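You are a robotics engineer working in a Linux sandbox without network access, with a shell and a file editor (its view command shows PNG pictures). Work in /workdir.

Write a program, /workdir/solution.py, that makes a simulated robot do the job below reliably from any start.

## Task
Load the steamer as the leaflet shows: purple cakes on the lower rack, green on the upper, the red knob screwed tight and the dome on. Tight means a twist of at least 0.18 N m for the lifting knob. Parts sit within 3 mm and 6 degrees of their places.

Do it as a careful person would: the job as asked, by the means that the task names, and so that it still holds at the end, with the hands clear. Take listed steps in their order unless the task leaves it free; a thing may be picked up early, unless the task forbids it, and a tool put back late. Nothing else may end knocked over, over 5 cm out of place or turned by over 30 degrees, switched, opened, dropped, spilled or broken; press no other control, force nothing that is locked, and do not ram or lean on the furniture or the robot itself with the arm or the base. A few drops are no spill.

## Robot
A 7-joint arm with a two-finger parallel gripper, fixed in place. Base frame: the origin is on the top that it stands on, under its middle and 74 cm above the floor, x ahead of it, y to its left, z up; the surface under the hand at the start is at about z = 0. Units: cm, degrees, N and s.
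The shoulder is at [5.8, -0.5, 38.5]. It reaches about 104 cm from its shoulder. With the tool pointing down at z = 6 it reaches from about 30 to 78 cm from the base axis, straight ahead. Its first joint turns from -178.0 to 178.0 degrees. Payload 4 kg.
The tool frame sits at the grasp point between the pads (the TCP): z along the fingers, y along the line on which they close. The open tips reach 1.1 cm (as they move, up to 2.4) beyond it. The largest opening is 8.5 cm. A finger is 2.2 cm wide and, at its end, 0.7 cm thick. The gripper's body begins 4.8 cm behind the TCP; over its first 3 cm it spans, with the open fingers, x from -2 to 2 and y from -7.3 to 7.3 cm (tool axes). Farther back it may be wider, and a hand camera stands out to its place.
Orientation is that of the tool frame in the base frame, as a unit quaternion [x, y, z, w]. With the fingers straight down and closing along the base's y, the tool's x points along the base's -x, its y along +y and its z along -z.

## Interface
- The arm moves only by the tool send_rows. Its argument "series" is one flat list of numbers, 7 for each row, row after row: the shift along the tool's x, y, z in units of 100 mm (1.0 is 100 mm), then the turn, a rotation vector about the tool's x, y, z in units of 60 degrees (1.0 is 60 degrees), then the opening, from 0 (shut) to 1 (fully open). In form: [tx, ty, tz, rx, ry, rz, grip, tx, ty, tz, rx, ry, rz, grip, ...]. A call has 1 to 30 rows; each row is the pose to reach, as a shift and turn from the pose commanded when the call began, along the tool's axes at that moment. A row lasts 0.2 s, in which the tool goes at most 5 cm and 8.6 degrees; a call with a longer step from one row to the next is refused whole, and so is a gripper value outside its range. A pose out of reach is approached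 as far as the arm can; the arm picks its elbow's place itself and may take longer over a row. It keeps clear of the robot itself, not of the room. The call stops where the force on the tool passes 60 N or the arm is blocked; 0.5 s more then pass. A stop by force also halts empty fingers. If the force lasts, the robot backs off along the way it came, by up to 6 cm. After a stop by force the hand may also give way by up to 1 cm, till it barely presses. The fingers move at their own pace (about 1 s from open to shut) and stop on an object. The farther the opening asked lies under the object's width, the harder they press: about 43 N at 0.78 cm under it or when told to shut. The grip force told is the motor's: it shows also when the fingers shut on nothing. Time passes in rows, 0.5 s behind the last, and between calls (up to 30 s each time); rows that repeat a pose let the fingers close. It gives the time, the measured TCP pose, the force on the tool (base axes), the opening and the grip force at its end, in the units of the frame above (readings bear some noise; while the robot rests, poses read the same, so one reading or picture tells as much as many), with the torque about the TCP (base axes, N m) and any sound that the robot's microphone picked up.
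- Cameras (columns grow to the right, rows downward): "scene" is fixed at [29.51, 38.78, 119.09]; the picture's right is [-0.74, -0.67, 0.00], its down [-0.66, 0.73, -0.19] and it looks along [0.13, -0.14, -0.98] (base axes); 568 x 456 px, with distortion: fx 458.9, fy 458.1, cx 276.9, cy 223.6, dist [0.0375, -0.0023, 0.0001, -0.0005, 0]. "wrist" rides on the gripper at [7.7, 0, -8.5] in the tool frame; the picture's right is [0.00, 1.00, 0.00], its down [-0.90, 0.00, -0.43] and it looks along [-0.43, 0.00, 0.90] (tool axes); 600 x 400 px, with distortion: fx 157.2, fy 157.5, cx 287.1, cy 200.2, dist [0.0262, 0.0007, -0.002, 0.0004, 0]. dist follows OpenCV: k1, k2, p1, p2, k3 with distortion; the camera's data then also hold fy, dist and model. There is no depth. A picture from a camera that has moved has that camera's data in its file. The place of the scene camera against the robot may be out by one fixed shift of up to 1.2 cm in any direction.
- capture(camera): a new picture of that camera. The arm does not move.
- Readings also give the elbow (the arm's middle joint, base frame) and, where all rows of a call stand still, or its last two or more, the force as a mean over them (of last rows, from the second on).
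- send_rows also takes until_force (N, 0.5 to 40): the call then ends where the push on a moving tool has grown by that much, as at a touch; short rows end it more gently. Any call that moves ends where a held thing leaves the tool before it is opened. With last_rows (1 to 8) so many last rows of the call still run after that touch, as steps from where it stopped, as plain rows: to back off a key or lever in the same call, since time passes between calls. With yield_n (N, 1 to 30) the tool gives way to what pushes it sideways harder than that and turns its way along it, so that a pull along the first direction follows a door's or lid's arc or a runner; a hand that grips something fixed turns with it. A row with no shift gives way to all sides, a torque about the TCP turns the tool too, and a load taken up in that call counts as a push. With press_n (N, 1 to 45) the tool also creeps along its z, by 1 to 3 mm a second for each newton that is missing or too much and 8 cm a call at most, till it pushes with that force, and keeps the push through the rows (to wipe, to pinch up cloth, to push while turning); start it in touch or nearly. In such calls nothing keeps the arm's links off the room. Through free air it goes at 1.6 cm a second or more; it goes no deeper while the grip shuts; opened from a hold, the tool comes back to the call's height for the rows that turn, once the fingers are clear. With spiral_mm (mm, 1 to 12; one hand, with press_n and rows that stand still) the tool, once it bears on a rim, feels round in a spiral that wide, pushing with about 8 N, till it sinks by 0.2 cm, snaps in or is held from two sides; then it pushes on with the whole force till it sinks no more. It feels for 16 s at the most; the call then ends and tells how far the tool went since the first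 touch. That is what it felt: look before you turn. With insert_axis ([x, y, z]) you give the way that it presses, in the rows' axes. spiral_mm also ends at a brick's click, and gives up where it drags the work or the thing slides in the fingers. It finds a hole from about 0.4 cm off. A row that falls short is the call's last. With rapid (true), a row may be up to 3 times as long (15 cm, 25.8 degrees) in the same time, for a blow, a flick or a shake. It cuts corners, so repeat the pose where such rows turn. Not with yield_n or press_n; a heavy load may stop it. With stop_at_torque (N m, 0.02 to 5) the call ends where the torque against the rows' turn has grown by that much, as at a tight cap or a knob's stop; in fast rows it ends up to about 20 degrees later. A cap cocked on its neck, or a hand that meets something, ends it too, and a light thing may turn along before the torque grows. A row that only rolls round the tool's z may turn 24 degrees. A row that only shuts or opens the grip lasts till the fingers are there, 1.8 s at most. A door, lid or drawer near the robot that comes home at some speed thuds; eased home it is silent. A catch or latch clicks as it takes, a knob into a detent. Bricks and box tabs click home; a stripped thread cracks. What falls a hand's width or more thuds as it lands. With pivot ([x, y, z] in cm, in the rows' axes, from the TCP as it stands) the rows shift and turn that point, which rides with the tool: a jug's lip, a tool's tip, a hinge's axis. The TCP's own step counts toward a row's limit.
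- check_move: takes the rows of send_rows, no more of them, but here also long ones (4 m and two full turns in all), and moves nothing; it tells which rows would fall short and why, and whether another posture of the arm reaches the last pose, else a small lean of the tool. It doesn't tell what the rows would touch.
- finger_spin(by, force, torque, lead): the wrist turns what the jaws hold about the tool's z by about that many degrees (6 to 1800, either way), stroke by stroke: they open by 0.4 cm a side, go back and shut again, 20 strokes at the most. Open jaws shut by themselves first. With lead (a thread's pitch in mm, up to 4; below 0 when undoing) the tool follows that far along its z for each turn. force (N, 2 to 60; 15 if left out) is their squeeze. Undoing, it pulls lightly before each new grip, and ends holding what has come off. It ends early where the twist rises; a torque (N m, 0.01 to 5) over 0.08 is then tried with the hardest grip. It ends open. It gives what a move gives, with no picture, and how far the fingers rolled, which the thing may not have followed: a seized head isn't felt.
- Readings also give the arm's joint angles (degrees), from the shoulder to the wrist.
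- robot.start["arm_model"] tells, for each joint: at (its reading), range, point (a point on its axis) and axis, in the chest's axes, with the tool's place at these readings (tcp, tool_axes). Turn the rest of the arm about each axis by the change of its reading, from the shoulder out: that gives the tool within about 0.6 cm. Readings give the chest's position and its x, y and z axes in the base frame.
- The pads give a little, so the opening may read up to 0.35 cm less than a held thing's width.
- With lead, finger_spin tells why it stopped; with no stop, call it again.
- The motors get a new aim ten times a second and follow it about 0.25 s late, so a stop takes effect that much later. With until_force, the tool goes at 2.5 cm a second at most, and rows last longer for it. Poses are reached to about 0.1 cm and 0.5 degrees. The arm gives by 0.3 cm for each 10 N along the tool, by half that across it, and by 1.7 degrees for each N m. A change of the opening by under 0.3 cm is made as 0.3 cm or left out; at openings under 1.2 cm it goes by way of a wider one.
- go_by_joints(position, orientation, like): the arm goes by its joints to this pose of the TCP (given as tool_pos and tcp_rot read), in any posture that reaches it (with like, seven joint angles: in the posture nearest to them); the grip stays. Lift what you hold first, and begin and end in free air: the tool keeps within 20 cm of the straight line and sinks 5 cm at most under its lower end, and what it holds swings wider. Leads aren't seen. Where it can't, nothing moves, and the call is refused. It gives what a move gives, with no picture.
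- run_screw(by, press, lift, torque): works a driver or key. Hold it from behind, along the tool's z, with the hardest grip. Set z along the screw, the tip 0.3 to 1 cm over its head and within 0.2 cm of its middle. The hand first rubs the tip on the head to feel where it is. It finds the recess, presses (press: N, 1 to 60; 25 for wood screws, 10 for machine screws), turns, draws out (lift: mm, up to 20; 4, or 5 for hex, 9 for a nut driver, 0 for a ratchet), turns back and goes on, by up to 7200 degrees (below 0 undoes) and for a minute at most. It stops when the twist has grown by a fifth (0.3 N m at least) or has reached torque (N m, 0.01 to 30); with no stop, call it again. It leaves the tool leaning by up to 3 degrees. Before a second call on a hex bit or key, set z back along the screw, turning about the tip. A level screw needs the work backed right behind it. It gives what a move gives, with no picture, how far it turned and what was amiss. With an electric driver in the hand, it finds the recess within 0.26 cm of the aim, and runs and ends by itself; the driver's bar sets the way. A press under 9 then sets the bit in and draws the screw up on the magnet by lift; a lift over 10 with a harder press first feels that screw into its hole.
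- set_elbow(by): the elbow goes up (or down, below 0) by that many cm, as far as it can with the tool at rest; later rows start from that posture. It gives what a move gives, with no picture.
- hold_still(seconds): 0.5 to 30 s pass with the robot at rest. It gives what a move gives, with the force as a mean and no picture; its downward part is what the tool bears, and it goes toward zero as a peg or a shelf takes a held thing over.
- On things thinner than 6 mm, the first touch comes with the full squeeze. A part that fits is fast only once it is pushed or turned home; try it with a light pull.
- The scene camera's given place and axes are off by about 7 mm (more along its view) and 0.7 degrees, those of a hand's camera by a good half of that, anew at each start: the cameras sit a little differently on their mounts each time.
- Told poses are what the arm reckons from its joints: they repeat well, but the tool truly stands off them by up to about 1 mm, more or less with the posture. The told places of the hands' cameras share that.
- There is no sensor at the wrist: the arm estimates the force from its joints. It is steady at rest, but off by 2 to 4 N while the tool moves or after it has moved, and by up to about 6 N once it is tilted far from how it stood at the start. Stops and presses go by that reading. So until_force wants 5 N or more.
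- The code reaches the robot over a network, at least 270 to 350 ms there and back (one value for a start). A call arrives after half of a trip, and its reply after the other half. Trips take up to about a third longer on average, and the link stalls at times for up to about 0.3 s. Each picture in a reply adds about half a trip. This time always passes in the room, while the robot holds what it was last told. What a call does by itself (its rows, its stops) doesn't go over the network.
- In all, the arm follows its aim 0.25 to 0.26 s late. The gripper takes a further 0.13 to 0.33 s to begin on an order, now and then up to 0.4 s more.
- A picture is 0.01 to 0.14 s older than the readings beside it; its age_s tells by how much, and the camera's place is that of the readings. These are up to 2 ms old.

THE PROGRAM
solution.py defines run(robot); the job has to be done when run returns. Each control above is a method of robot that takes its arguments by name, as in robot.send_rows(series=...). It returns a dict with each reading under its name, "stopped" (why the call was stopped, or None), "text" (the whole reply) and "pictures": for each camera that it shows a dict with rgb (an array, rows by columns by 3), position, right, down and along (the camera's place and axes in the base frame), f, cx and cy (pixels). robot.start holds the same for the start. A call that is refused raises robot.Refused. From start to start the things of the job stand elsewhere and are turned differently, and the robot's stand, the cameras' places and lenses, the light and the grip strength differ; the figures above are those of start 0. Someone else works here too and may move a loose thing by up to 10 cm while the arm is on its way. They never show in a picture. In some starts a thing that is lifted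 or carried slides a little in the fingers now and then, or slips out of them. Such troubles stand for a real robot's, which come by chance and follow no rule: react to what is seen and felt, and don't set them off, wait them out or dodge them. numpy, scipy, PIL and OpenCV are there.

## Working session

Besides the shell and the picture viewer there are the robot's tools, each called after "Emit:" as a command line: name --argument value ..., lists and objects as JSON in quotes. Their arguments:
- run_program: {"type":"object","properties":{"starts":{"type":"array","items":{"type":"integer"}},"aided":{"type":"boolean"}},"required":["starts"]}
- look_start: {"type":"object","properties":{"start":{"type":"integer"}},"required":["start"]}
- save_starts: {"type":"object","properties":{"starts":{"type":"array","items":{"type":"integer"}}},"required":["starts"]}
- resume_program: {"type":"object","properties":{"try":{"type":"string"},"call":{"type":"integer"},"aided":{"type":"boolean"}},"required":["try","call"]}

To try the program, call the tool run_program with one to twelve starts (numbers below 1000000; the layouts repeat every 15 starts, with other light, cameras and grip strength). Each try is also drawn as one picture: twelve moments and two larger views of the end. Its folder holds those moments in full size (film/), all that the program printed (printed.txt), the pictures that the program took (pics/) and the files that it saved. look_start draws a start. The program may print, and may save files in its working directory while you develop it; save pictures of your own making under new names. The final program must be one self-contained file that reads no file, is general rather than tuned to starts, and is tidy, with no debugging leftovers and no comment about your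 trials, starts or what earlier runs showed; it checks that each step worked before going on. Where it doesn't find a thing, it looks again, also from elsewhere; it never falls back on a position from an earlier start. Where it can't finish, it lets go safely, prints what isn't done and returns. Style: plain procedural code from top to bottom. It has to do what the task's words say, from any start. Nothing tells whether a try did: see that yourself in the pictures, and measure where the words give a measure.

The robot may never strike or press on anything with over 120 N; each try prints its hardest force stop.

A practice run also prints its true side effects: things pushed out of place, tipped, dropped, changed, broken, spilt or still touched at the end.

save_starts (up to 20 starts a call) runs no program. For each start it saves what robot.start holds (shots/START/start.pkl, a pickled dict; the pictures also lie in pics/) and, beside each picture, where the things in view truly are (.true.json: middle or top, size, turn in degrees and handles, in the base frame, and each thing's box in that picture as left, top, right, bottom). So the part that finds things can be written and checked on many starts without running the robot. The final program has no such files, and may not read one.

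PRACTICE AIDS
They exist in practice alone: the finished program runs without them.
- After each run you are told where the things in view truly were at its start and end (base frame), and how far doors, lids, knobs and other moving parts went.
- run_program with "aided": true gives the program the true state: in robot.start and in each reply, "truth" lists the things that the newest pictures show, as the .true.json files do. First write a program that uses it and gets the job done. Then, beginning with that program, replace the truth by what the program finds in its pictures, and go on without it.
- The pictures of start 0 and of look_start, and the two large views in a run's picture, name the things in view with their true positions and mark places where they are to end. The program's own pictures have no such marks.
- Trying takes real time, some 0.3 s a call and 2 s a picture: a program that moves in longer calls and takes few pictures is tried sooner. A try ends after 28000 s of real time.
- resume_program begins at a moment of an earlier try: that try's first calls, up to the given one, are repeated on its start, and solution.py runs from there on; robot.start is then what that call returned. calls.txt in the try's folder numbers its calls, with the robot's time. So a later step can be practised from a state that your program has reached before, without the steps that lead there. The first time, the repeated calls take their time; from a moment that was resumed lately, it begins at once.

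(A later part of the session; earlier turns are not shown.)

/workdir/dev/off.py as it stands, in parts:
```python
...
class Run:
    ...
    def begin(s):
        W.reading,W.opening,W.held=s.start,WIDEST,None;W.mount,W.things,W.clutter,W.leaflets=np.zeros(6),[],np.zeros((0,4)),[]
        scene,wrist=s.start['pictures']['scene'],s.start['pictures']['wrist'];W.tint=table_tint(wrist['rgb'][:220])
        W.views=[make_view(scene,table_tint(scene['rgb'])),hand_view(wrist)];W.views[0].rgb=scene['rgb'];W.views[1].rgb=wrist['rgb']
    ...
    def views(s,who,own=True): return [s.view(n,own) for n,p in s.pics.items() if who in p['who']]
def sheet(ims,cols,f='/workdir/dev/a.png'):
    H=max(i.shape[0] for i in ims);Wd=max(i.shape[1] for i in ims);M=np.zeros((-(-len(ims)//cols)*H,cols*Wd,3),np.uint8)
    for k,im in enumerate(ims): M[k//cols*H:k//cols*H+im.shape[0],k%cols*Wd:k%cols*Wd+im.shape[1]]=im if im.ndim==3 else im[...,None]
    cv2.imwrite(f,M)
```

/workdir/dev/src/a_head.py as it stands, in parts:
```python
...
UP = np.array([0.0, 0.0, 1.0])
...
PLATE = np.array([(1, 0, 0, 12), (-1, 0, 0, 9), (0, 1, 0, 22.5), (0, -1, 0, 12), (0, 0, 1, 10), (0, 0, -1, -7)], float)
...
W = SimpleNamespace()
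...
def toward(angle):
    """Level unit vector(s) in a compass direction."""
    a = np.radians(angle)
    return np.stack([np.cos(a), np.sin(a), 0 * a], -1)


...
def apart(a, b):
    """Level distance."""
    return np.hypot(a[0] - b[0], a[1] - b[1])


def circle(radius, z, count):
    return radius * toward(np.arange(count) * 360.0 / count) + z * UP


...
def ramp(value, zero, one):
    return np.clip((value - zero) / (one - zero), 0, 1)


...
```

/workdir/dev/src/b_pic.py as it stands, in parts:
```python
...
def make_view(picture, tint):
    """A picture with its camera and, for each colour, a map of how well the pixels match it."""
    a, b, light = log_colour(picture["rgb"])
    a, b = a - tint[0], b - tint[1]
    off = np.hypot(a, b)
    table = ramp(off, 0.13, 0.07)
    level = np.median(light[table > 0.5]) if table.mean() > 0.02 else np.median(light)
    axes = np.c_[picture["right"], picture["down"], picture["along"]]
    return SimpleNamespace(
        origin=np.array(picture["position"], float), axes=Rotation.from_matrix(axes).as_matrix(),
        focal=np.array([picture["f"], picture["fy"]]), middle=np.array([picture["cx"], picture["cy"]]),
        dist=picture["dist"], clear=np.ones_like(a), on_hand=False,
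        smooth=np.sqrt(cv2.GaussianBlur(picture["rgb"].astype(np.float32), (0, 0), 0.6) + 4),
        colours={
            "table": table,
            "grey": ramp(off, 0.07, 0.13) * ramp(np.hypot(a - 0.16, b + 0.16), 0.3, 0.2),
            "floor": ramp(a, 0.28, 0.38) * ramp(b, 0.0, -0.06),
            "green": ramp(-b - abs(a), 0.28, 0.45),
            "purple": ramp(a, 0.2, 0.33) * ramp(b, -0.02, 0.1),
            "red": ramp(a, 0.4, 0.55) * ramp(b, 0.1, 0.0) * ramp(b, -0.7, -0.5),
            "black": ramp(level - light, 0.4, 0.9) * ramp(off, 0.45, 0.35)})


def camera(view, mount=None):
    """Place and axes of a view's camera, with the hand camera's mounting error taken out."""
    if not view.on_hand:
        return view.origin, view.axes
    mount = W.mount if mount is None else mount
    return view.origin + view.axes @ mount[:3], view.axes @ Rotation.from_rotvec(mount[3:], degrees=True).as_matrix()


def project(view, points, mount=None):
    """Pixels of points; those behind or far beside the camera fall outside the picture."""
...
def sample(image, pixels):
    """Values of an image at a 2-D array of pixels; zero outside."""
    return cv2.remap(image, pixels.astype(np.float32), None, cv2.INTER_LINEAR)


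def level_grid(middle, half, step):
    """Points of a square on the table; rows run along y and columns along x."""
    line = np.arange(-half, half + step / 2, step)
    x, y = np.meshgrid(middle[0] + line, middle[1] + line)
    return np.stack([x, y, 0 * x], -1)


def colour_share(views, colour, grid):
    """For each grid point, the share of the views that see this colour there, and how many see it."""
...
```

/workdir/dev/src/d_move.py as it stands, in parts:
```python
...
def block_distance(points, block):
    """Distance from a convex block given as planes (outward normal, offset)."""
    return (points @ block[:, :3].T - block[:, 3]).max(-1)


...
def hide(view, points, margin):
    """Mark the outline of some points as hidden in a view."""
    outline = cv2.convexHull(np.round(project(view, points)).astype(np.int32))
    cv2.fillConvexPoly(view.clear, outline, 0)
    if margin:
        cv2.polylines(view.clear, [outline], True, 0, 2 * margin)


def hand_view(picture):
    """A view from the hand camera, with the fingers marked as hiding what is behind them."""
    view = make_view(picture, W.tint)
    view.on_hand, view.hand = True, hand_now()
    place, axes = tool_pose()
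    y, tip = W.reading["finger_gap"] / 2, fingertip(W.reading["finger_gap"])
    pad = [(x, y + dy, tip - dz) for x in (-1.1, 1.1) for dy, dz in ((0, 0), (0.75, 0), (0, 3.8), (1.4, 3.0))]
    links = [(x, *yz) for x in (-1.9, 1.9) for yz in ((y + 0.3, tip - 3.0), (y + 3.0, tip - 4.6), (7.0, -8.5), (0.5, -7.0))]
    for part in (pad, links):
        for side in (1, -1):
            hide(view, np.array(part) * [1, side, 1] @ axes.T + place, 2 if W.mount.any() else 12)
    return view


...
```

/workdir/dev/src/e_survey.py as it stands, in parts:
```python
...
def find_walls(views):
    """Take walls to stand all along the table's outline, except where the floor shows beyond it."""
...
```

Emit:
run_program --starts '[4,9,13,14]' --aided true

```text
start 4: the program ran to its end; ended at 52 s after 29 calls; force stops 0; side effects: none; picture: runs/013_start4/film.png
truly, at the start (base frame, cm): spacer tube middle [33.2, 0.5, 1.6], turned 58.0 degrees; steaming rack middle [50.8, 14.6, 1.2], turned -135.0 degrees; purple cake cup middle [17.3, 5.2, 1.9], turned -54.0 degrees; purple cake cup middle [27.0, -24.7, 1.9], turned 53.0 degrees; purple cake cup middle [52.8, 35.8, 1.9], turned 59.0 degrees; purple cake cup middle [22.7, -9.8, 1.9], turned 34.0 degrees; purple cake cup middle [30.3, 5.7, 1.9], turned 35.0 degrees; spacer tube middle [63.7, 24.6, 1.6], turned -163.0 degrees; steaming rack middle [63.2, 0.6, 1.2], turned -137.0 degrees; green cake cup middle [73.6, 24.0, 1.9], turned -118.0 degrees; green cake cup middle [79.0, 7.6, 1.9], turned -171.0 degrees; green cake cup middle [16.6, -31.1, 1.9], turned -45.0 degrees; green cake cup middle [1.6, -27.1, 1.9], turned -107.0 degrees; green cake cup middle [68.7, 14.0, 1.9], turned 36.0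 degrees; glass dome middle [33.5, -42.2, 7.6], turned 127.0 degrees; lifting knob middle [24.2, 16.0, 1.2], turned 153.0 degrees
truly, at the end (base frame, cm): spacer tube middle [33.2, 0.5, 1.6], turned 58.0 degrees; steaming rack middle [50.8, 14.6, 1.2], turned -135.0 degrees; purple cake cup middle [17.3, 5.2, 1.9], turned -54.0 degrees; purple cake cup middle [27.0, -24.7, 1.9], turned 53.0 degrees; purple cake cup middle [52.8, 35.8, 1.9], turned 59.0 degrees; purple cake cup middle [22.7, -9.8, 1.9], turned 34.0 degrees; purple cake cup middle [30.3, 5.7, 1.9], turned 35.0 degrees; spacer tube middle [63.7, 24.6, 1.6], turned -163.0 degrees; steaming rack middle [63.2, 0.6, 1.2], turned -137.0 degrees; green cake cup middle [73.6, 24.0, 1.9], turned -118.0 degrees; green cake cup middle [79.0, 7.6, 1.9], turned -171.0 degrees; green cake cup middle [16.6, -31.1, 1.9], turned -45.0 degrees; green cake cup middle [68.7, 14.0, 1.9], turned 36.0 degrees; glass dome middle [33.5, -42.2, 7.6], turned 127.0 degrees; lifting knob middle [24.2, 16.0, 1.2], turned 153.0 degrees; fairy bulb middle [69.4, 29.8, 2.2], turned -135.0 degrees

start 9: the program ran to its end; ended at 41 s after 23 calls; force stops 0; side effects: none; picture: runs/013_start9/film.png
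truly, at the start (base frame, cm): spacer tube middle [44.1, 29.1, 1.6], turned 20.0 degrees; steaming rack middle [63.6, 29.4, 1.2], turned -135.0 degrees; purple cake cup middle [41.5, -6.9, 1.9], turned -143.0 degrees; purple cake cup middle [31.8, -1.7, 1.9], turned -72.0 degrees; purple cake cup middle [51.0, 21.7, 1.9], turned 76.0 degrees; purple cake cup middle [40.4, 9.3, 1.9], turned 155.0 degrees; purple cake cup middle [39.5, 18.6, 1.9], turned 55.0 degrees; spacer tube middle [23.7, 12.2, 1.6], turned -23.0 degrees; steaming rack middle [77.6, 15.6, 1.2], turned -137.0 degrees; green cake cup middle [59.7, 49.0, 1.9], turned -2.0 degrees; green cake cup middle [74.8, 38.3, 1.9], turned -130.0 degrees; green cake cup middle [25.5, -8.8, 1.9], turned -9.0 degrees; green cake cup middle [21.0, -20.5, 1.9], turned -90.0 degrees; green cake cup middle [87.7, 26.3, 1.9], turned 80.0 degrees; glass dome middle [46.1, -29.8, 7.6], turned -52.0 degrees; lifting knob middle [46.3, 15.4, 1.2], turned -77.0 degrees
truly, at the end (base frame, cm): spacer tube middle [44.1, 29.1, 1.6], turned 20.0 degrees; steaming rack middle [63.6, 29.4, 1.2], turned -135.0 degrees; purple cake cup middle [41.5, -6.9, 1.9], turned -143.0 degrees; purple cake cup middle [31.8, -1.7, 1.9], turned -72.0 degrees; purple cake cup middle [51.0, 21.7, 1.9], turned 76.0 degrees; purple cake cup middle [40.4, 9.3, 1.9], turned 155.0 degrees; purple cake cup middle [39.5, 18.6, 1.9], turned 55.0 degrees; spacer tube middle [23.7, 12.2, 1.6], turned -23.0 degrees; steaming rack middle [77.6, 15.6, 1.2], turned -137.0 degrees; green cake cup middle [59.7, 49.0, 1.9], turned -2.0 degrees; green cake cup middle [74.8, 38.3, 1.9], turned -130.0 degrees; green cake cup middle [25.5, -8.8, 1.9],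 turned -9.0 degrees; green cake cup middle [21.0, -20.5, 1.9], turned -90.0 degrees; green cake cup middle [87.7, 26.3, 1.9], turned 80.0 degrees; glass dome middle [46.1, -29.8, 7.6], turned -52.0 degrees; lifting knob middle [46.3, 15.4, 1.2], turned -77.0 degrees

start 13: the program ran to its end; ended at 40 s after 25 calls; force stops 0; side effects: none; picture: runs/013_start13/film.png
truly, at the start (base frame, cm): spacer tube middle [43.8, 12.5, 1.6], turned 139.0 degrees; steaming rack middle [47.0, 34.4, 1.2], turned -44.0 degrees; purple cake cup middle [25.8, -4.9, 1.9], turned -146.0 degrees; purple cake cup middle [26.7, -16.2, 1.9], turned 48.0 degrees; purple cake cup middle [62.3, 39.8, 1.9], turned -34.0 degrees; purple cake cup middle [31.2, 18.6, 1.9], turned -81.0 degrees; purple cake cup middle [32.1, -8.8, 1.9], turned 38.0 degrees; spacer tube middle [35.3, 13.8, 1.6], turned 72.0 degrees; steaming rack middle [74.5, 11.2, 1.2], turned -135.0 degrees; green cake cup middle [62.8, 29.6, 1.9], turned -127.0 degrees; green cake cup middle [90.5, 17.5, 1.9], turned -138.0 degrees; green cake cup middle [17.4, -12.6, 1.9], turned -68.0 degrees; green cake cup middle [17.9, -25.5, 1.9], turned -57.0 degrees; green cake cup middle [81.4, 24.9, 1.9], turned 47.0 degrees; glass dome middle [41.8, -27.8, 7.6], turned -179.0 degrees; lifting knob middle [33.6, 3.5, 1.2], turned 89.0 degrees
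truly, at the end (base frame, cm): spacer tube middle [43.8, 12.5, 1.6], turned 139.0 degrees; steaming rack middle [47.0, 34.4, 1.2], turned -44.0 degrees; purple cake cup middle [25.8, -4.9, 1.9], turned -146.0 degrees; purple cake cup middle [26.7, -16.2, 1.9], turned 48.0 degrees; purple cake cup middle [62.3, 39.8, 1.9], turned -34.0 degrees; purple cake cup middle [31.2, 18.6, 1.9], turned -81.0 degrees; purple cake cup middle [32.1, -8.8, 1.9], turned 38.0 degrees; spacer tube middle [35.3, 13.8, 1.6], turned 72.0 degrees; steaming rack middle [74.5, 11.2, 1.2], turned -135.0 degrees; green cake cup middle [62.8, 29.6, 1.9], turned -127.0 degrees; green cake cup middle [90.5, 17.5, 1.9], turned -138.0 degrees; green cake cup middle [17.4, -12.6, 1.9], turned -68.0 degrees; green cake cup middle [81.4, 24.9, 1.9], turned 47.0 degrees; glass dome middle [41.8, -27.8, 7.6], turned -179.0 degrees; lifting knob middle [33.6, 3.5, 1.2], turned 89.0 degrees

start 14: the program ran to its end; ended at 40 s after 25 calls; force stops 0; side effects: none; picture: runs/013_start14/film.png
truly, at the start (base frame, cm): spacer tube middle [41.7, 16.6, 1.6], turned 27.0 degrees; steaming rack middle [50.8, 36.4, 1.2], turned -38.0 degrees; purple cake cup middle [28.6, 0.6, 1.9], turned 173.0 degrees; purple cake cup middle [40.4, -16.5, 1.9], turned -119.0 degrees; purple cake cup middle [66.5, 44.9, 1.9], turned -91.0 degrees; purple cake cup middle [35.3, -10.3, 1.9], turned -108.0 degrees; purple cake cup middle [32.9, 10.2, 1.9], turned -95.0 degrees; spacer tube middle [60.8, -11.6, 1.6], turned 166.0 degrees; steaming rack middle [74.5, 11.2, 1.2], turned -135.0 degrees; green cake cup middle [69.1, 28.3, 1.9], turned -112.0 degrees; green cake cup middle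 [77.8, 26.3, 1.9], turned -151.0 degrees; green cake cup middle [23.0, -13.8, 1.9], turned -13.0 degrees; green cake cup middle [16.8, -23.3, 1.9], turned 129.0 degrees; green cake cup middle [60.6, 25.0, 1.9], turned 104.0 degrees; glass dome middle [47.3, -30.5, 7.6], turned -131.0 degrees; lifting knob middle [37.0, 21.7, 1.2], turned -95.0 degrees
truly, at the end (base frame, cm): spacer tube middle [41.7, 16.6, 1.6], turned 27.0 degrees; steaming rack middle [50.8, 36.4, 1.2], turned -38.0 degrees; purple cake cup middle [28.6, 0.6, 1.9], turned 173.0 degrees; purple cake cup middle [40.4, -16.5, 1.9], turned -119.0 degrees; purple cake cup middle [66.5, 44.9, 1.9], turned -91.0 degrees; purple cake cup middle [35.3, -10.3, 1.9], turned -108.0 degrees; purple cake cup middle [32.9, 10.2, 1.9], turned -95.0 degrees; spacer tube middle [60.8, -11.6, 1.6], turned 166.0 degrees; steaming rack middle [74.5, 11.2, 1.2], turned -135.0 degrees; green cake cup middle [69.1, 28.3, 1.9], turned -112.0 degrees; green cake cup middle [77.8, 26.3, 1.9], turned -151.0 degrees; green cake cup middle [23.0, -13.8, 1.9], turned -13.0 degrees; green cake cup middle [60.6, 25.0, 1.9], turned 104.0 degrees; glass dome middle [47.3, -30.5, 7.6], turned -131.0 degrees; lifting knob middle [37.0, 21.7, 1.2], turned -95.0 degrees
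```

```bash
cd /workdir; cat > dev/src/c_find.py <<'E'
# ---------------------------------------------------------------- finding things

def ring_filter(inner, outer, step):
    line = np.arange(-int(outer / step), int(outer / step) + 1) * step
    radius = np.hypot(*np.meshgrid(line, line))
    ring = ((radius >= inner) & (radius <= outer)).astype(np.float32)
    return ring / ring.sum()


def evidence(views, kind, grid, floor=0.0):
    """For each grid point, how much the views look as if a thing of this kind stood there (up to 1)."""
    colour, z, core, inner, outer, strict = SPOTS[kind]
    points, step = grid + (floor + z) * UP, grid[0, 1, 0] - grid[0, 0, 0]
    total, weights = 0, 0
    for view in views:
        pixels = project(view, points)
        seen = sample(view.clear, pixels)
        match = seen * sample(view.colours[colour], pixels)
        (hit, inside), (spill, around) = ([cv2.filter2D(image, -1, ring_filter(*radii, step)) for image in (match, seen)]
                                          for radii in ((0, core), (inner, outer)))
        sight = camera(view)[0] - points
        weight = ramp(inside, 0.4, 0.9) * ramp(around, 0.1, 0.4) * (sight[..., 2] / np.linalg.norm(sight, axis=-1)) ** 4
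        total = total + weight * (hit / (inside + 1e-3) - strict * spill / (around + 1e-3))
        weights = weights + weight
    return total / (weights + 0.04)


def peaks(score, grid, count, spacing):
    """The best few places of a score map, with their scores."""
    score, found = score.copy(), []
    for _ in range(count):
        best = np.unravel_index(score.argmax(), score.shape)
        away = np.linalg.norm(grid - grid[best], axis=-1)
        weight = np.maximum(score - 0.8 * score[best], 0) * (away < spacing / 2) + 1e-9 * (away == 0)
        found.append(((grid * weight[..., None]).sum((0, 1)) / weight.sum(), float(score[best])))
        score[away < spacing] = -1
    return found


E
cat >> dev/src/a_head.py <<'E'
# How each kind shows from above: colour, height, radius of its core, radii of a ring round it
# that should not have that colour, and how much that ring counts.
SPOTS = {"pan": ("grey", 4.45, 10.0, 10.8, 12.3, 1.0), "rack": ("grey", 0.2, 8.2, 8.8, 9.9, 1.0),
         "dome": ("black", 14.5, 1.4, 3.2, 4.4, 2.0), "spacer": ("black", 1.7, 0.8, 2.2, 3.1, 2.0),
         "knob": ("red", 2.0, 1.2, 2.4, 3.3, 2.0),
         "purple cake": ("purple", 2.6, 1.9, 3.0, 3.8, 1.5), "green cake": ("green", 2.6, 1.9, 3.0, 3.8, 1.5)}


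E
cat > dev/h2.py <<'E'
from off import *
import time
RUNS={i:f'012_start{i}/' for i in range(15)};RUNS.update({1:'011_start1',8:'011_start8'});RUNS.update({i:f'013_start{i}' for i in(4,9,13,14)})
RUNS={k:v.rstrip('/') for k,v in RUNS.items()}
NAMES={'pan':'steamer pan','rack':'steaming rack','dome':'glass dome','spacer':'spacer tube','knob':'lifting knob','purple cake':'purple cake cup','green cake':'green cake cup'}
if __name__=='__main__':
  ims=[]
  for i in range(15):
    r=Run(RUNS[i]);r.begin();V=W.views[1:]+r.views('survey');g=level_grid((45,0),75,.5);out=[]
    for kind,n,sp in(('pan',1,15),('rack',2,15),('dome',1,10),('spacer',2,3),('knob',1,3),('purple cake',5,4),('green cake',5,4)):
        e=evidence(V,kind,g);P=peaks(e,g,n+1,sp);T=[t['centre'] for t in r.truth if t['name']==NAMES[kind]]
        out.append(kind[:4]+' '+' '.join('%.2f%s'%(s,'' if T and min(apart(p,t) for t in T)<1.5 else '*') for p,s in P))
    print(i,len(V),' | '.join(out))
    a=colour_share(V,'table',g)[0];b=colour_share(V,'grey',g)[0]
    ims.append((np.dstack([a,b,b])*255).astype(np.uint8).transpose(1,0,2)[::-1,::-1])
  sheet([cv2.resize(i,None,fx=1.2,fy=1.2) for i in ims],5)
E
time python3 dev/h2.py
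```

```text
0 11 pan 0.83* 0.58* | rack 0.72 0.68 0.34* | dome 0.33* 0.29 | spac 0.54 0.54* 0.51 | knob 0.98 0.23* | purp 0.84 0.84 0.83 0.83 0.76 0.33* | gree 0.97 0.97 0.92 0.82 0.77 0.29*
1 10 pan 0.81* 0.47* | rack 0.73 0.72 0.41* | dome 0.43* 0.34 | spac 0.56* 0.41 0.40 | knob 0.98 0.30* | purp 0.82 0.81 0.81 0.79 0.63 0.41* | gree 0.97 0.95 0.91 0.88 0.77 0.27*
2 10 pan 0.76* 0.73* | rack 0.66 0.64 0.35* | dome 0.39 0.35* | spac 0.63* 0.42* 0.40 | knob 0.84 0.22* | purp 0.76 0.76 0.68 0.58 0.58 0.31* | gree 0.92 0.91 0.90 0.88 0.59 0.24*
3 9 pan 0.75* 0.52* | rack 0.59 0.58 0.39* | dome 0.58 0.36* | spac 0.67 0.58* 0.57* | knob 0.93 0.29* | purp 0.85 0.83 0.83 0.80 0.79 0.46* | gree 0.96 0.94 0.91 0.91 0.88 0.29*
4 13 pan 0.75* 0.52* | rack 0.70 0.64 0.41* | dome 0.35 0.29* | spac 0.47* 0.38* 0.34* | knob 0.77 0.22* | purp 0.70 0.70 0.68 0.58 0.53 0.29* | gree 0.88 0.87 0.85 0.83 0.83 0.19*
5 10 pan 0.72* 0.53* | rack 0.70 0.69 0.39* | dome 0.37 0.31* | spac 0.57 0.45 0.44* | knob 0.95 0.20* | purp 0.83 0.83 0.83 0.83 0.71 0.29* | gree 0.97 0.97 0.95 0.94 0.76 0.26*
6 12 pan 0.77 0.59* | rack 0.65 0.61 0.35* | dome 0.40 0.36* | spac 0.58 0.49 0.49* | knob 0.96 0.20* | purp 0.82 0.82 0.81 0.81 0.80 0.31* | gree 0.95 0.95 0.94 0.93 0.93 0.29*
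7 12 pan 0.74 0.53* | rack 0.66 0.58 0.46* | dome 0.43 0.41* | spac 0.66 0.43* 0.40 | knob 0.97 0.50* | purp 0.84 0.83 0.82 0.82 0.75 0.35* | gree 0.96 0.96 0.95 0.93 0.92 0.43*
8 13 pan 0.71 0.48* | rack 0.61 0.58 0.39* | dome 0.44* 0.34* | spac 0.63* 0.45 0.27 | knob 0.94 0.73* | purp 0.82 0.77 0.74 0.68 0.63 0.19* | gree 0.92 0.90 0.89 0.88 0.84 0.33*
9 11 pan 0.71* 0.59* | rack 0.67 0.67 0.37* | dome 0.48 0.34* | spac 0.48* 0.31* 0.26 | knob 0.79 0.23* | purp 0.67 0.66 0.61 0.60 0.57 0.33* | gree 0.82 0.82 0.77 0.67 0.64 0.28*
10 10 pan 0.76* 0.45* | rack 0.66 0.60 0.37* | dome 0.50* 0.35* | spac 0.66 0.41* 0.38* | knob 0.95 0.32* | purp 0.86 0.85 0.85 0.84 0.84 0.50* | gree 0.95 0.94 0.92 0.92 0.92 0.30*
11 13 pan 0.80* 0.49* | rack 0.72 0.68 0.41* | dome 0.49 0.27* | spac 0.52* 0.50 0.43 | knob 0.95 0.41* | purp 0.81 0.79 0.79 0.73 0.70 0.34* | gree 0.95 0.93 0.91 0.90 0.78 0.26*
12 9 pan 0.70* 0.67* | rack 0.62 0.57 0.36* | dome 0.34 0.29* | spac 0.46* 0.45* 0.42 | knob 0.76 0.21* | purp 0.66 0.62 0.60 0.59 0.53 0.36* | gree 0.94 0.86 0.83 0.81 0.64 0.20*
13 12 pan 0.83* 0.54* | rack 0.68 0.67 0.32* | dome 0.42 0.38* | spac 0.54 0.49* 0.49 | knob 0.94 0.23* | purp 0.82 0.77 0.73 0.72 0.66 0.50* | gree 0.96 0.93 0.92 0.90 0.73 0.27*
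14 12 pan 0.75* 0.51* | rack 0.65 0.58 0.30* | dome 0.44 0.35* | spac 0.72 0.60 0.54* | knob 0.96 0.24* | purp 0.85 0.85 0.85 0.84 0.83 0.51* | gree 0.95 0.95 0.94 0.90 0.87 0.31*
real	0m26.521s
user	0m26.493s
sys	0m0.180s
```

View /workdir/dev/a.png

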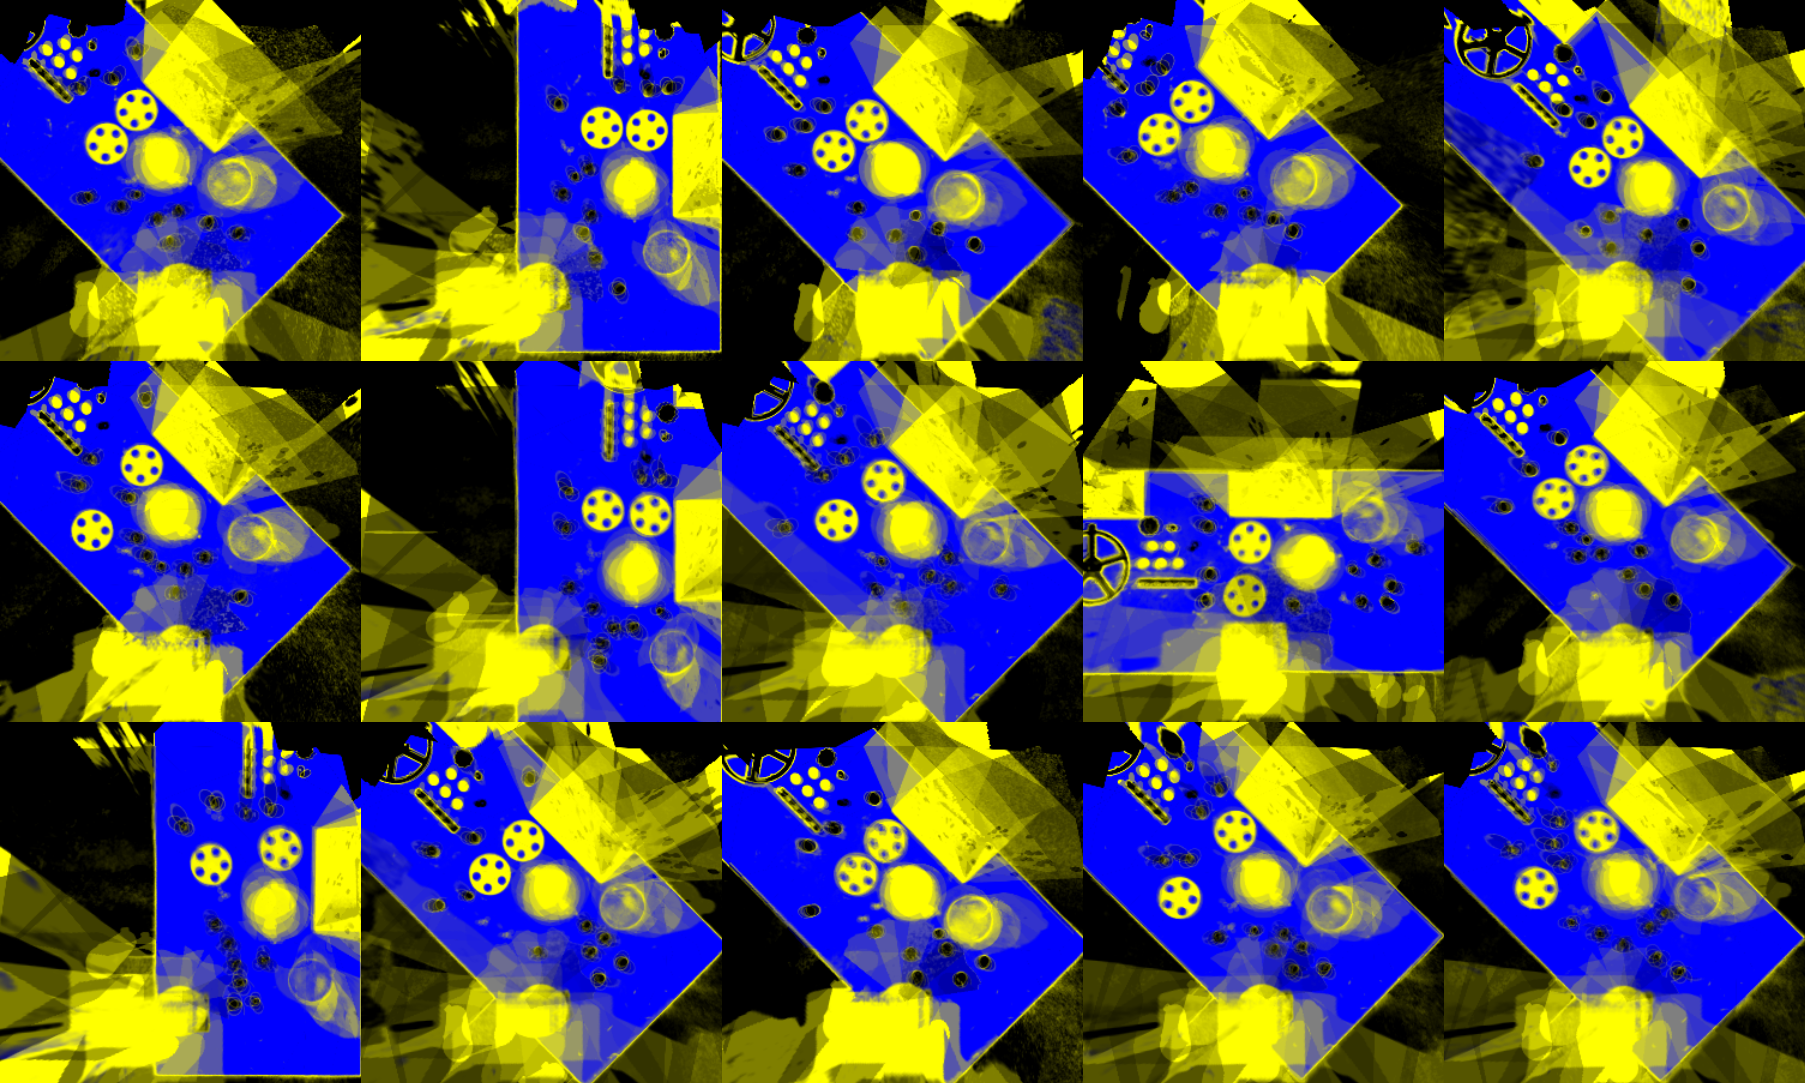

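```bash
cd /workdir; python3 - <<'E'
f='/workdir/dev/src/b_pic.py';s=open(f).read()
s=s.replace('''    level = np.median(light[table > 0.5]) if table.mean() > 0.02 else np.median(light)
''','''    grey = (1 - table) * ramp(np.hypot(a - 0.16, b + 0.16), 0.3, 0.2)
    lit, weight = (cv2.resize(cv2.GaussianBlur(cv2.resize(image, (75, 50), interpolation=cv2.INTER_AREA), (0, 0), 2.5), a.shape[::-1])
                   for image in ((table + 0.003) * light, table + 0.003))
    shade = lit / weight - light  # how much darker than the table near by
''')
s=s.replace('''"grey": ramp(off, 0.07, 0.13) * ramp(np.hypot(a - 0.16, b + 0.16), 0.3, 0.2),''','''"grey": grey,
            "bright": grey * ramp(shade, 0.0, -0.3),''')
s=s.replace('''ramp(level - light, 0.4, 0.9) * ramp(off, 0.45, 0.35)''','''ramp(shade, 0.15, 0.55) * ramp(off, 0.45, 0.35) * (1 - 0.6 * table)''')
open(f,'w').write(s)
f='/workdir/dev/src/a_head.py';s=open(f).read()
a=s.index("# How each kind shows")
s=s[:a]+'''# How each kind shows from above: colour, height, radius of its core, radii of a ring round it
# that should not have that colour, and how much that ring counts.
SPOTS = {"pan": [("grey", 4.45, 10.0, 10.8, 12.3, 1.0), ("bright", 4.45, 10.0, 10.8, 12.3, 1.0)],
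         "dome": [("black", 14.5, 1.4, 3.2, 4.4, 1.0), ("grey", 7.0, 9.0, 12.0, 14.0, 0.5)],
         "rack": [("grey", 0.2, 8.2, 8.8, 9.9, 1.0)],
         "spacer": [("black", 1.7, 0.8, 2.2, 3.1, 2.0)],
         "knob": [("red", 2.0, 1.2, 2.4, 3.3, 2.0)],
         "purple cake": [("purple", 2.6, 1.9, 3.0, 3.8, 1.5)],
         "green cake": [("green", 2.6, 1.9, 3.0, 3.8, 1.5)]}

# The kinds as convex solids of revolution, each given by rings (radius, height).
CUP = [[(1.7, 0), (1.95, 1.55)], [(2.335, 1.6), (2.335, 2.5)], [(2.14, 2.7), (1.95, 3.15), (1.45, 3.52), (0.75, 3.75), (0, 3.8)]]
SOLIDS = {"pan": [[(9.3, 0), (10.3, 4.45)], [(0.4, 4.45), (0.4, 13.4)]],
          "dome": [[(9.6, 0), (9.6, 10.5), (2, 12.6)], [(1.8, 13.9), (1.8, 15.2)]],
          "rack": [[(8.37, 0), (8.37, 0.2)], [(1.1, 0.2), (1.1, 2.3)]],
          "spacer": [[(1.1, 0), (1.1, 3.1)]],
          "knob": [[(1.08, 0), (1.08, 1.35)], [(1.58, 1.35), (1.58, 2.25), (1.43, 2.4)]],
          "purple cake": CUP, "green cake": CUP}


'''
open(f,'w').write(s)
f='/workdir/dev/src/c_find.py';s=open(f).read()
s=s.replace('''def evidence(views, kind, grid, floor=0.0):
    """For each grid point, how much the views look as if a thing of this kind stood there (up to 1)."""
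    colour, z, core, inner, outer, strict = SPOTS[kind]
    points, step = grid + (floor + z) * UP, grid[0, 1, 0] - grid[0, 0, 0]
''','''def spot_score(views, grid, colour, z, core, inner, outer, strict):
    points, step = grid + z * UP, grid[0, 1, 0] - grid[0, 0, 0]
''').replace('''def peaks(''','''def evidence(views, kind, grid):
    """For each grid point, how much the views look as if a thing of this kind stood there (up to 1)."""
    return np.mean([spot_score(views, grid, *spot) for spot in SPOTS[kind]], 0)


def peaks(''')
s+='''def find_leaflets(views, grid):
    """The leaflet stands, each as the middle of its foot and the direction in which it leans back."""
    paper, table = colour_share(views, "grey", grid)[0], colour_share(views, "table", grid)[0]
    x, y = np.meshgrid(*[np.arange(-28, 28.5, grid[0, 1, 0] - grid[0, 0, 0])] * 2)
    best, backs = np.full(paper.shape, -1.0), np.zeros(paper.shape)
    for angle in range(0, 360, 3):
        back, side = x * toward(angle)[0] + y * toward(angle)[1], abs(y * toward(angle)[0] - x * toward(angle)[1])
        parts = [(paper - table, (back > 0) & (back < 3) & (side < 20.5)), (paper - table, (back > 0) & (back < 12) & (side < 19)),
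                 (table - paper, (back < 0) & (back > -2) & (side < 20.5)), (table - paper, (abs(back - 1) < 2) & (abs(side - 23) < 1.5))]
        score = np.mean([cv2.filter2D(image, -1, (area / area.sum()).astype(np.float32)) for image, area in parts], 0)
        best, backs = np.maximum(best, score), np.where(score > best, angle, backs)
    found = []
    for place, score in peaks(best, grid, 3, 35):
        cell = np.unravel_index(np.linalg.norm(grid - place, axis=-1).argmin(), best.shape)
        found.append((place, backs[cell], score))
    return found


def leaflet_corners(foot, back):
    return np.array([foot + side * toward(back + 90) + depth * toward(back) + z * UP
                     for side in (-21.5, 21.5) for depth, z in ((0, 0), (0, 0.6), (15.2, 27), (17, 27), (19, 0))])


def body_points(kind, place):
    return np.vstack([place + circle(r, z, 24) for solid in SOLIDS[kind] for r, z in solid])


def on_table(grid, margin):
    mask = np.zeros(grid.shape[:2], np.uint8)
    step = grid[0, 1, 0] - grid[0, 0, 0]
    cv2.fillConvexPoly(mask, np.round((W.table - grid[0, 0, :2]) / step).astype(np.int32), 1)
    return (cv2.distanceTransform(mask, cv2.DIST_L2, 3) * step > margin) & (block_distance(grid + 8 * UP, PLATE) > -1)


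'''
open(f,'w').write(s)
f='/workdir/dev/src/d_move.py';s=open(f).read()
s=s.replace('''    for part in (pad, links):
''','''    palm = [(x, side, z) for x in (-2, 2.2) for side in (-1, 3.5) for z in (-5.6, -9)]
    hide(view, np.array([(x, y, z) for x in (-9, 12) for y in (-12, 22.5) for z in (7, 10)]), 4)
    for part in (pad, links, palm):
''').replace('''with the fingers marked as hiding what is behind them''','''with the fingers and the robot's stand marked as hiding what is behind''')
s=s.replace('''    outline = cv2.convexHull(np.round(project(view, points)).astype(np.int32))
''','''    origin, axes = camera(view)
    points = ((points[:, None] + points) / 2).reshape(-1, 3) if len(points) < 12 else points
    points = points[(points - origin) @ axes[:, 2] > 0.3]
    if len(points) < 3:
        return
    outline = cv2.convexHull(np.round(project(view, points)).astype(np.int32))
''')
open(f,'w').write(s)
E
cat > dev/h3.py <<'E'
from h2 import *
ims=[]
for i in range(15):
    r=Run(RUNS[i]);r.begin();V=W.views[1:]+r.views('survey');g=level_grid((45,0),75,.5);out=[];find_walls(W.views[:1]+V)
    L=find_leaflets(V,level_grid((45,0),90,1.));out.append(' '.join('%s %d %.2f'%(p[:2].round(),b,s) for p,b,s in L))
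    ok=on_table(g,2)
    for p,b,s in L:
        if s>.6:
            for v in V: hide(v,leaflet_corners(p,b),3)
    for kind,n,sp in(('pan',1,15),('dome',1,10),('rack',2,15),('purple cake',5,4),('green cake',5,4),('knob',1,3),('spacer',2,3)):
        e=evidence(V,kind,g)*ok;P=peaks(e,g,n+1,sp);T=[t['centre'] for t in r.truth if t['name']==NAMES[kind]]
        S=['%.2f%s'%(s,'' if not T or min(apart(p,t) for t in T)<1.5 else '*') for p,s in P]
        out.append(kind[:4]+' '+' '.join(S[-2:] if n==5 and '*' not in ''.join(S[:5]) else S))
        if kind=='spacer': out.append(str(P[-1][0][:2].round()))
        for p,s in P[:n]:
            ok&=np.linalg.norm(g-p,axis=-1)>max(r for so in SOLIDS[kind] for r,z in so)+(2.5 if kind=='pan' else .6)
            if kind in('pan','dome'):
                for v in V: hide(v,body_points(kind,p),2)
    print(i,' | '.join(out))
    v=V[4];ims.append(cv2.resize(np.vstack([v.rgb[:,:,::-1]*(.5+.5*v.clear[...,None]),v.colours['black'][...,None]*[255,255,255]]).astype(np.uint8),None,fx=.6,fy=.6))
sheet(ims,5)
E
time python3 dev/h3.py
```

```text
0 [73.  3.] 312 0.72 [68. 36.] 228 0.42 [57. 76.] 138 0.41 | pan 0.81 0.41 | dome 0.74 0.35* | rack 0.73 0.68 0.22* | purp 0.82 0.33* | gree 0.88 0.27* | knob 0.98 0.16* | spac 0.66 0.61 0.29* | [85. 24.]
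1 [ 53. -54.] 267 0.75 [127. -19.] 276 0.54 [ 20. -87.] 354 0.42 | pan 0.75 0.40 | dome 0.66* 0.38* | rack 0.73 0.73 0.27* | purp 0.79 0.41* | gree 0.88 0.25* | knob 0.98 0.17* | spac 0.73 0.71 0.51* | [107. -56.]
2 [68. -2.] 315 0.82 [87. 59.] 318 0.44 [  3. -44.] 225 0.42 | pan 0.75 0.47 | dome 0.70 0.38* | rack 0.66 0.64 0.24* | purp 0.67 0.31* | gree 0.80 0.17* | knob 0.93 0.09* | spac 0.77 0.68 0.30* | [86. 32.]
3 [77. 14.] 315 0.75 [120.   8.] 201 0.50 [9. 2.] 189 0.44 | pan 0.76 0.43 | dome 0.77 0.32* | rack 0.59 0.58 0.29* | purp 0.78 0.46* | gree 0.88 0.29* | knob 0.93 0.28* | spac 0.83 0.59 0.34* | [89. 38.]
4 [117.  41.] 318 0.76 [ 63. -14.] 312 0.75 [-41. -17.] 102 0.43 | pan 0.76 0.45 | dome 0.64 0.39* | rack 0.70 0.64 0.26* | purp 0.61 0.27* | gree 0.83 0.19* | knob 0.89 0.10* | spac 0.71 0.63 0.41* | [-10.  -5.]
5 [76. -1.] 312 0.79 [63. 76.] 138 0.40 [19. 32.] 132 0.40 | pan 0.73 0.46 | dome 0.64 0.37* | rack 0.70 0.69 0.24* | purp 0.82 0.25* | gree 0.84 0.26* | knob 0.96 0.15* | spac 0.70 0.68 0.34* | [ 23. -28.]
6 [ 42. -55.] 267 0.68 [130. -19.] 273 0.61 [ 65. -28.] 183 0.42 | pan 0.74 0.44* | dome 0.62 0.40* | rack 0.65 0.61 0.28* | purp 0.79 0.31* | gree 0.93 0.29* | knob 0.96 0.16* | spac 0.67 0.62 0.48* | [-10.  -4.]
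7 [121.  42.] 318 0.73 [72. -6.] 312 0.65 [66. 26.] 225 0.44 | pan 0.73 0.50* | dome 0.69 0.42* | rack 0.66 0.58 0.24* | purp 0.82 0.36* | gree 0.93 0.27* | knob 0.97 0.24* | spac 0.83 0.58 0.30* | [86. 25.]
8 [55. -6.] 0 0.81 [55. 69.] 6 0.69 [12.  3.] 183 0.49 | pan 0.75 0.42* | dome 0.69 0.50* | rack 0.69 0.62 0.25* | purp 0.67 0.18* | gree 0.88 0.13* | knob 0.95 0.73* | spac 0.71 0.62 0.32* | [56. 50.]
9 [75. -1.] 315 0.77 [70. 33.] 231 0.44 [113.  -2.] 222 0.40 | pan 0.71 0.41 | dome 0.73 0.36* | rack 0.67 0.67 0.25* | purp 0.60 0.33* | gree 0.77 0.13* | knob 0.79 0.18* | spac 0.67 0.57 0.33* | [ 62. -20.]
10 [ 54. -55.] 273 0.73 [ 84. -75.] 204 0.56 [123. -23.] 291 0.52 | pan 0.68 0.43 | dome 0.60 0.41* | rack 0.66 0.60 0.23* | purp 0.84 0.50* | gree 0.92 0.30* | knob 0.97 0.14* | spac 0.63 0.62 0.46* | [-10.  -3.]
11 [120.  44.] 315 0.75 [71. -6.] 312 0.73 [-42. -15.] 99 0.39 | pan 0.76 0.41 | dome 0.75 0.41* | rack 0.72 0.69 0.31* | purp 0.79 0.43* | gree 0.84 0.23* | knob 0.95 0.16* | spac 0.78 0.72 0.43* | [45. 39.]
12 [69. -9.] 312 0.74 [ 31. -14.] 342 0.45 [ -3. -14.] 105 0.44 | pan 0.72 0.41 | dome 0.72 0.36* | rack 0.62 0.57 0.24* | purp 0.66 0.36* | gree 0.81 0.20* | knob 0.86 0.17* | spac 0.72 0.60 0.28* | [101.  -2.]
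13 [75. -2.] 315 0.71 [128.  44.] 279 0.47 [63. 77.] 135 0.39 | pan 0.78 0.47 | dome 0.74 0.39* | rack 0.69 0.67 0.23* | purp 0.77 0.50* | gree 0.91 0.23* | knob 0.94 0.17* | spac 0.61 0.60 0.39* | [-20.  -9.]
14 [73. -4.] 312 0.62 [129.  44.] 276 0.46 [63. 77.] 138 0.40 | pan 0.74 0.48 | dome 0.61 0.38* | rack 0.65 0.59 0.22* | purp 0.82 0.51* | gree 0.90 0.31* | knob 0.96 0.20* | spac 0.75 0.69 0.36* | [-19.  -7.]
real	0m45.547s
user	0m45.554s
sys	0m0.204s
```

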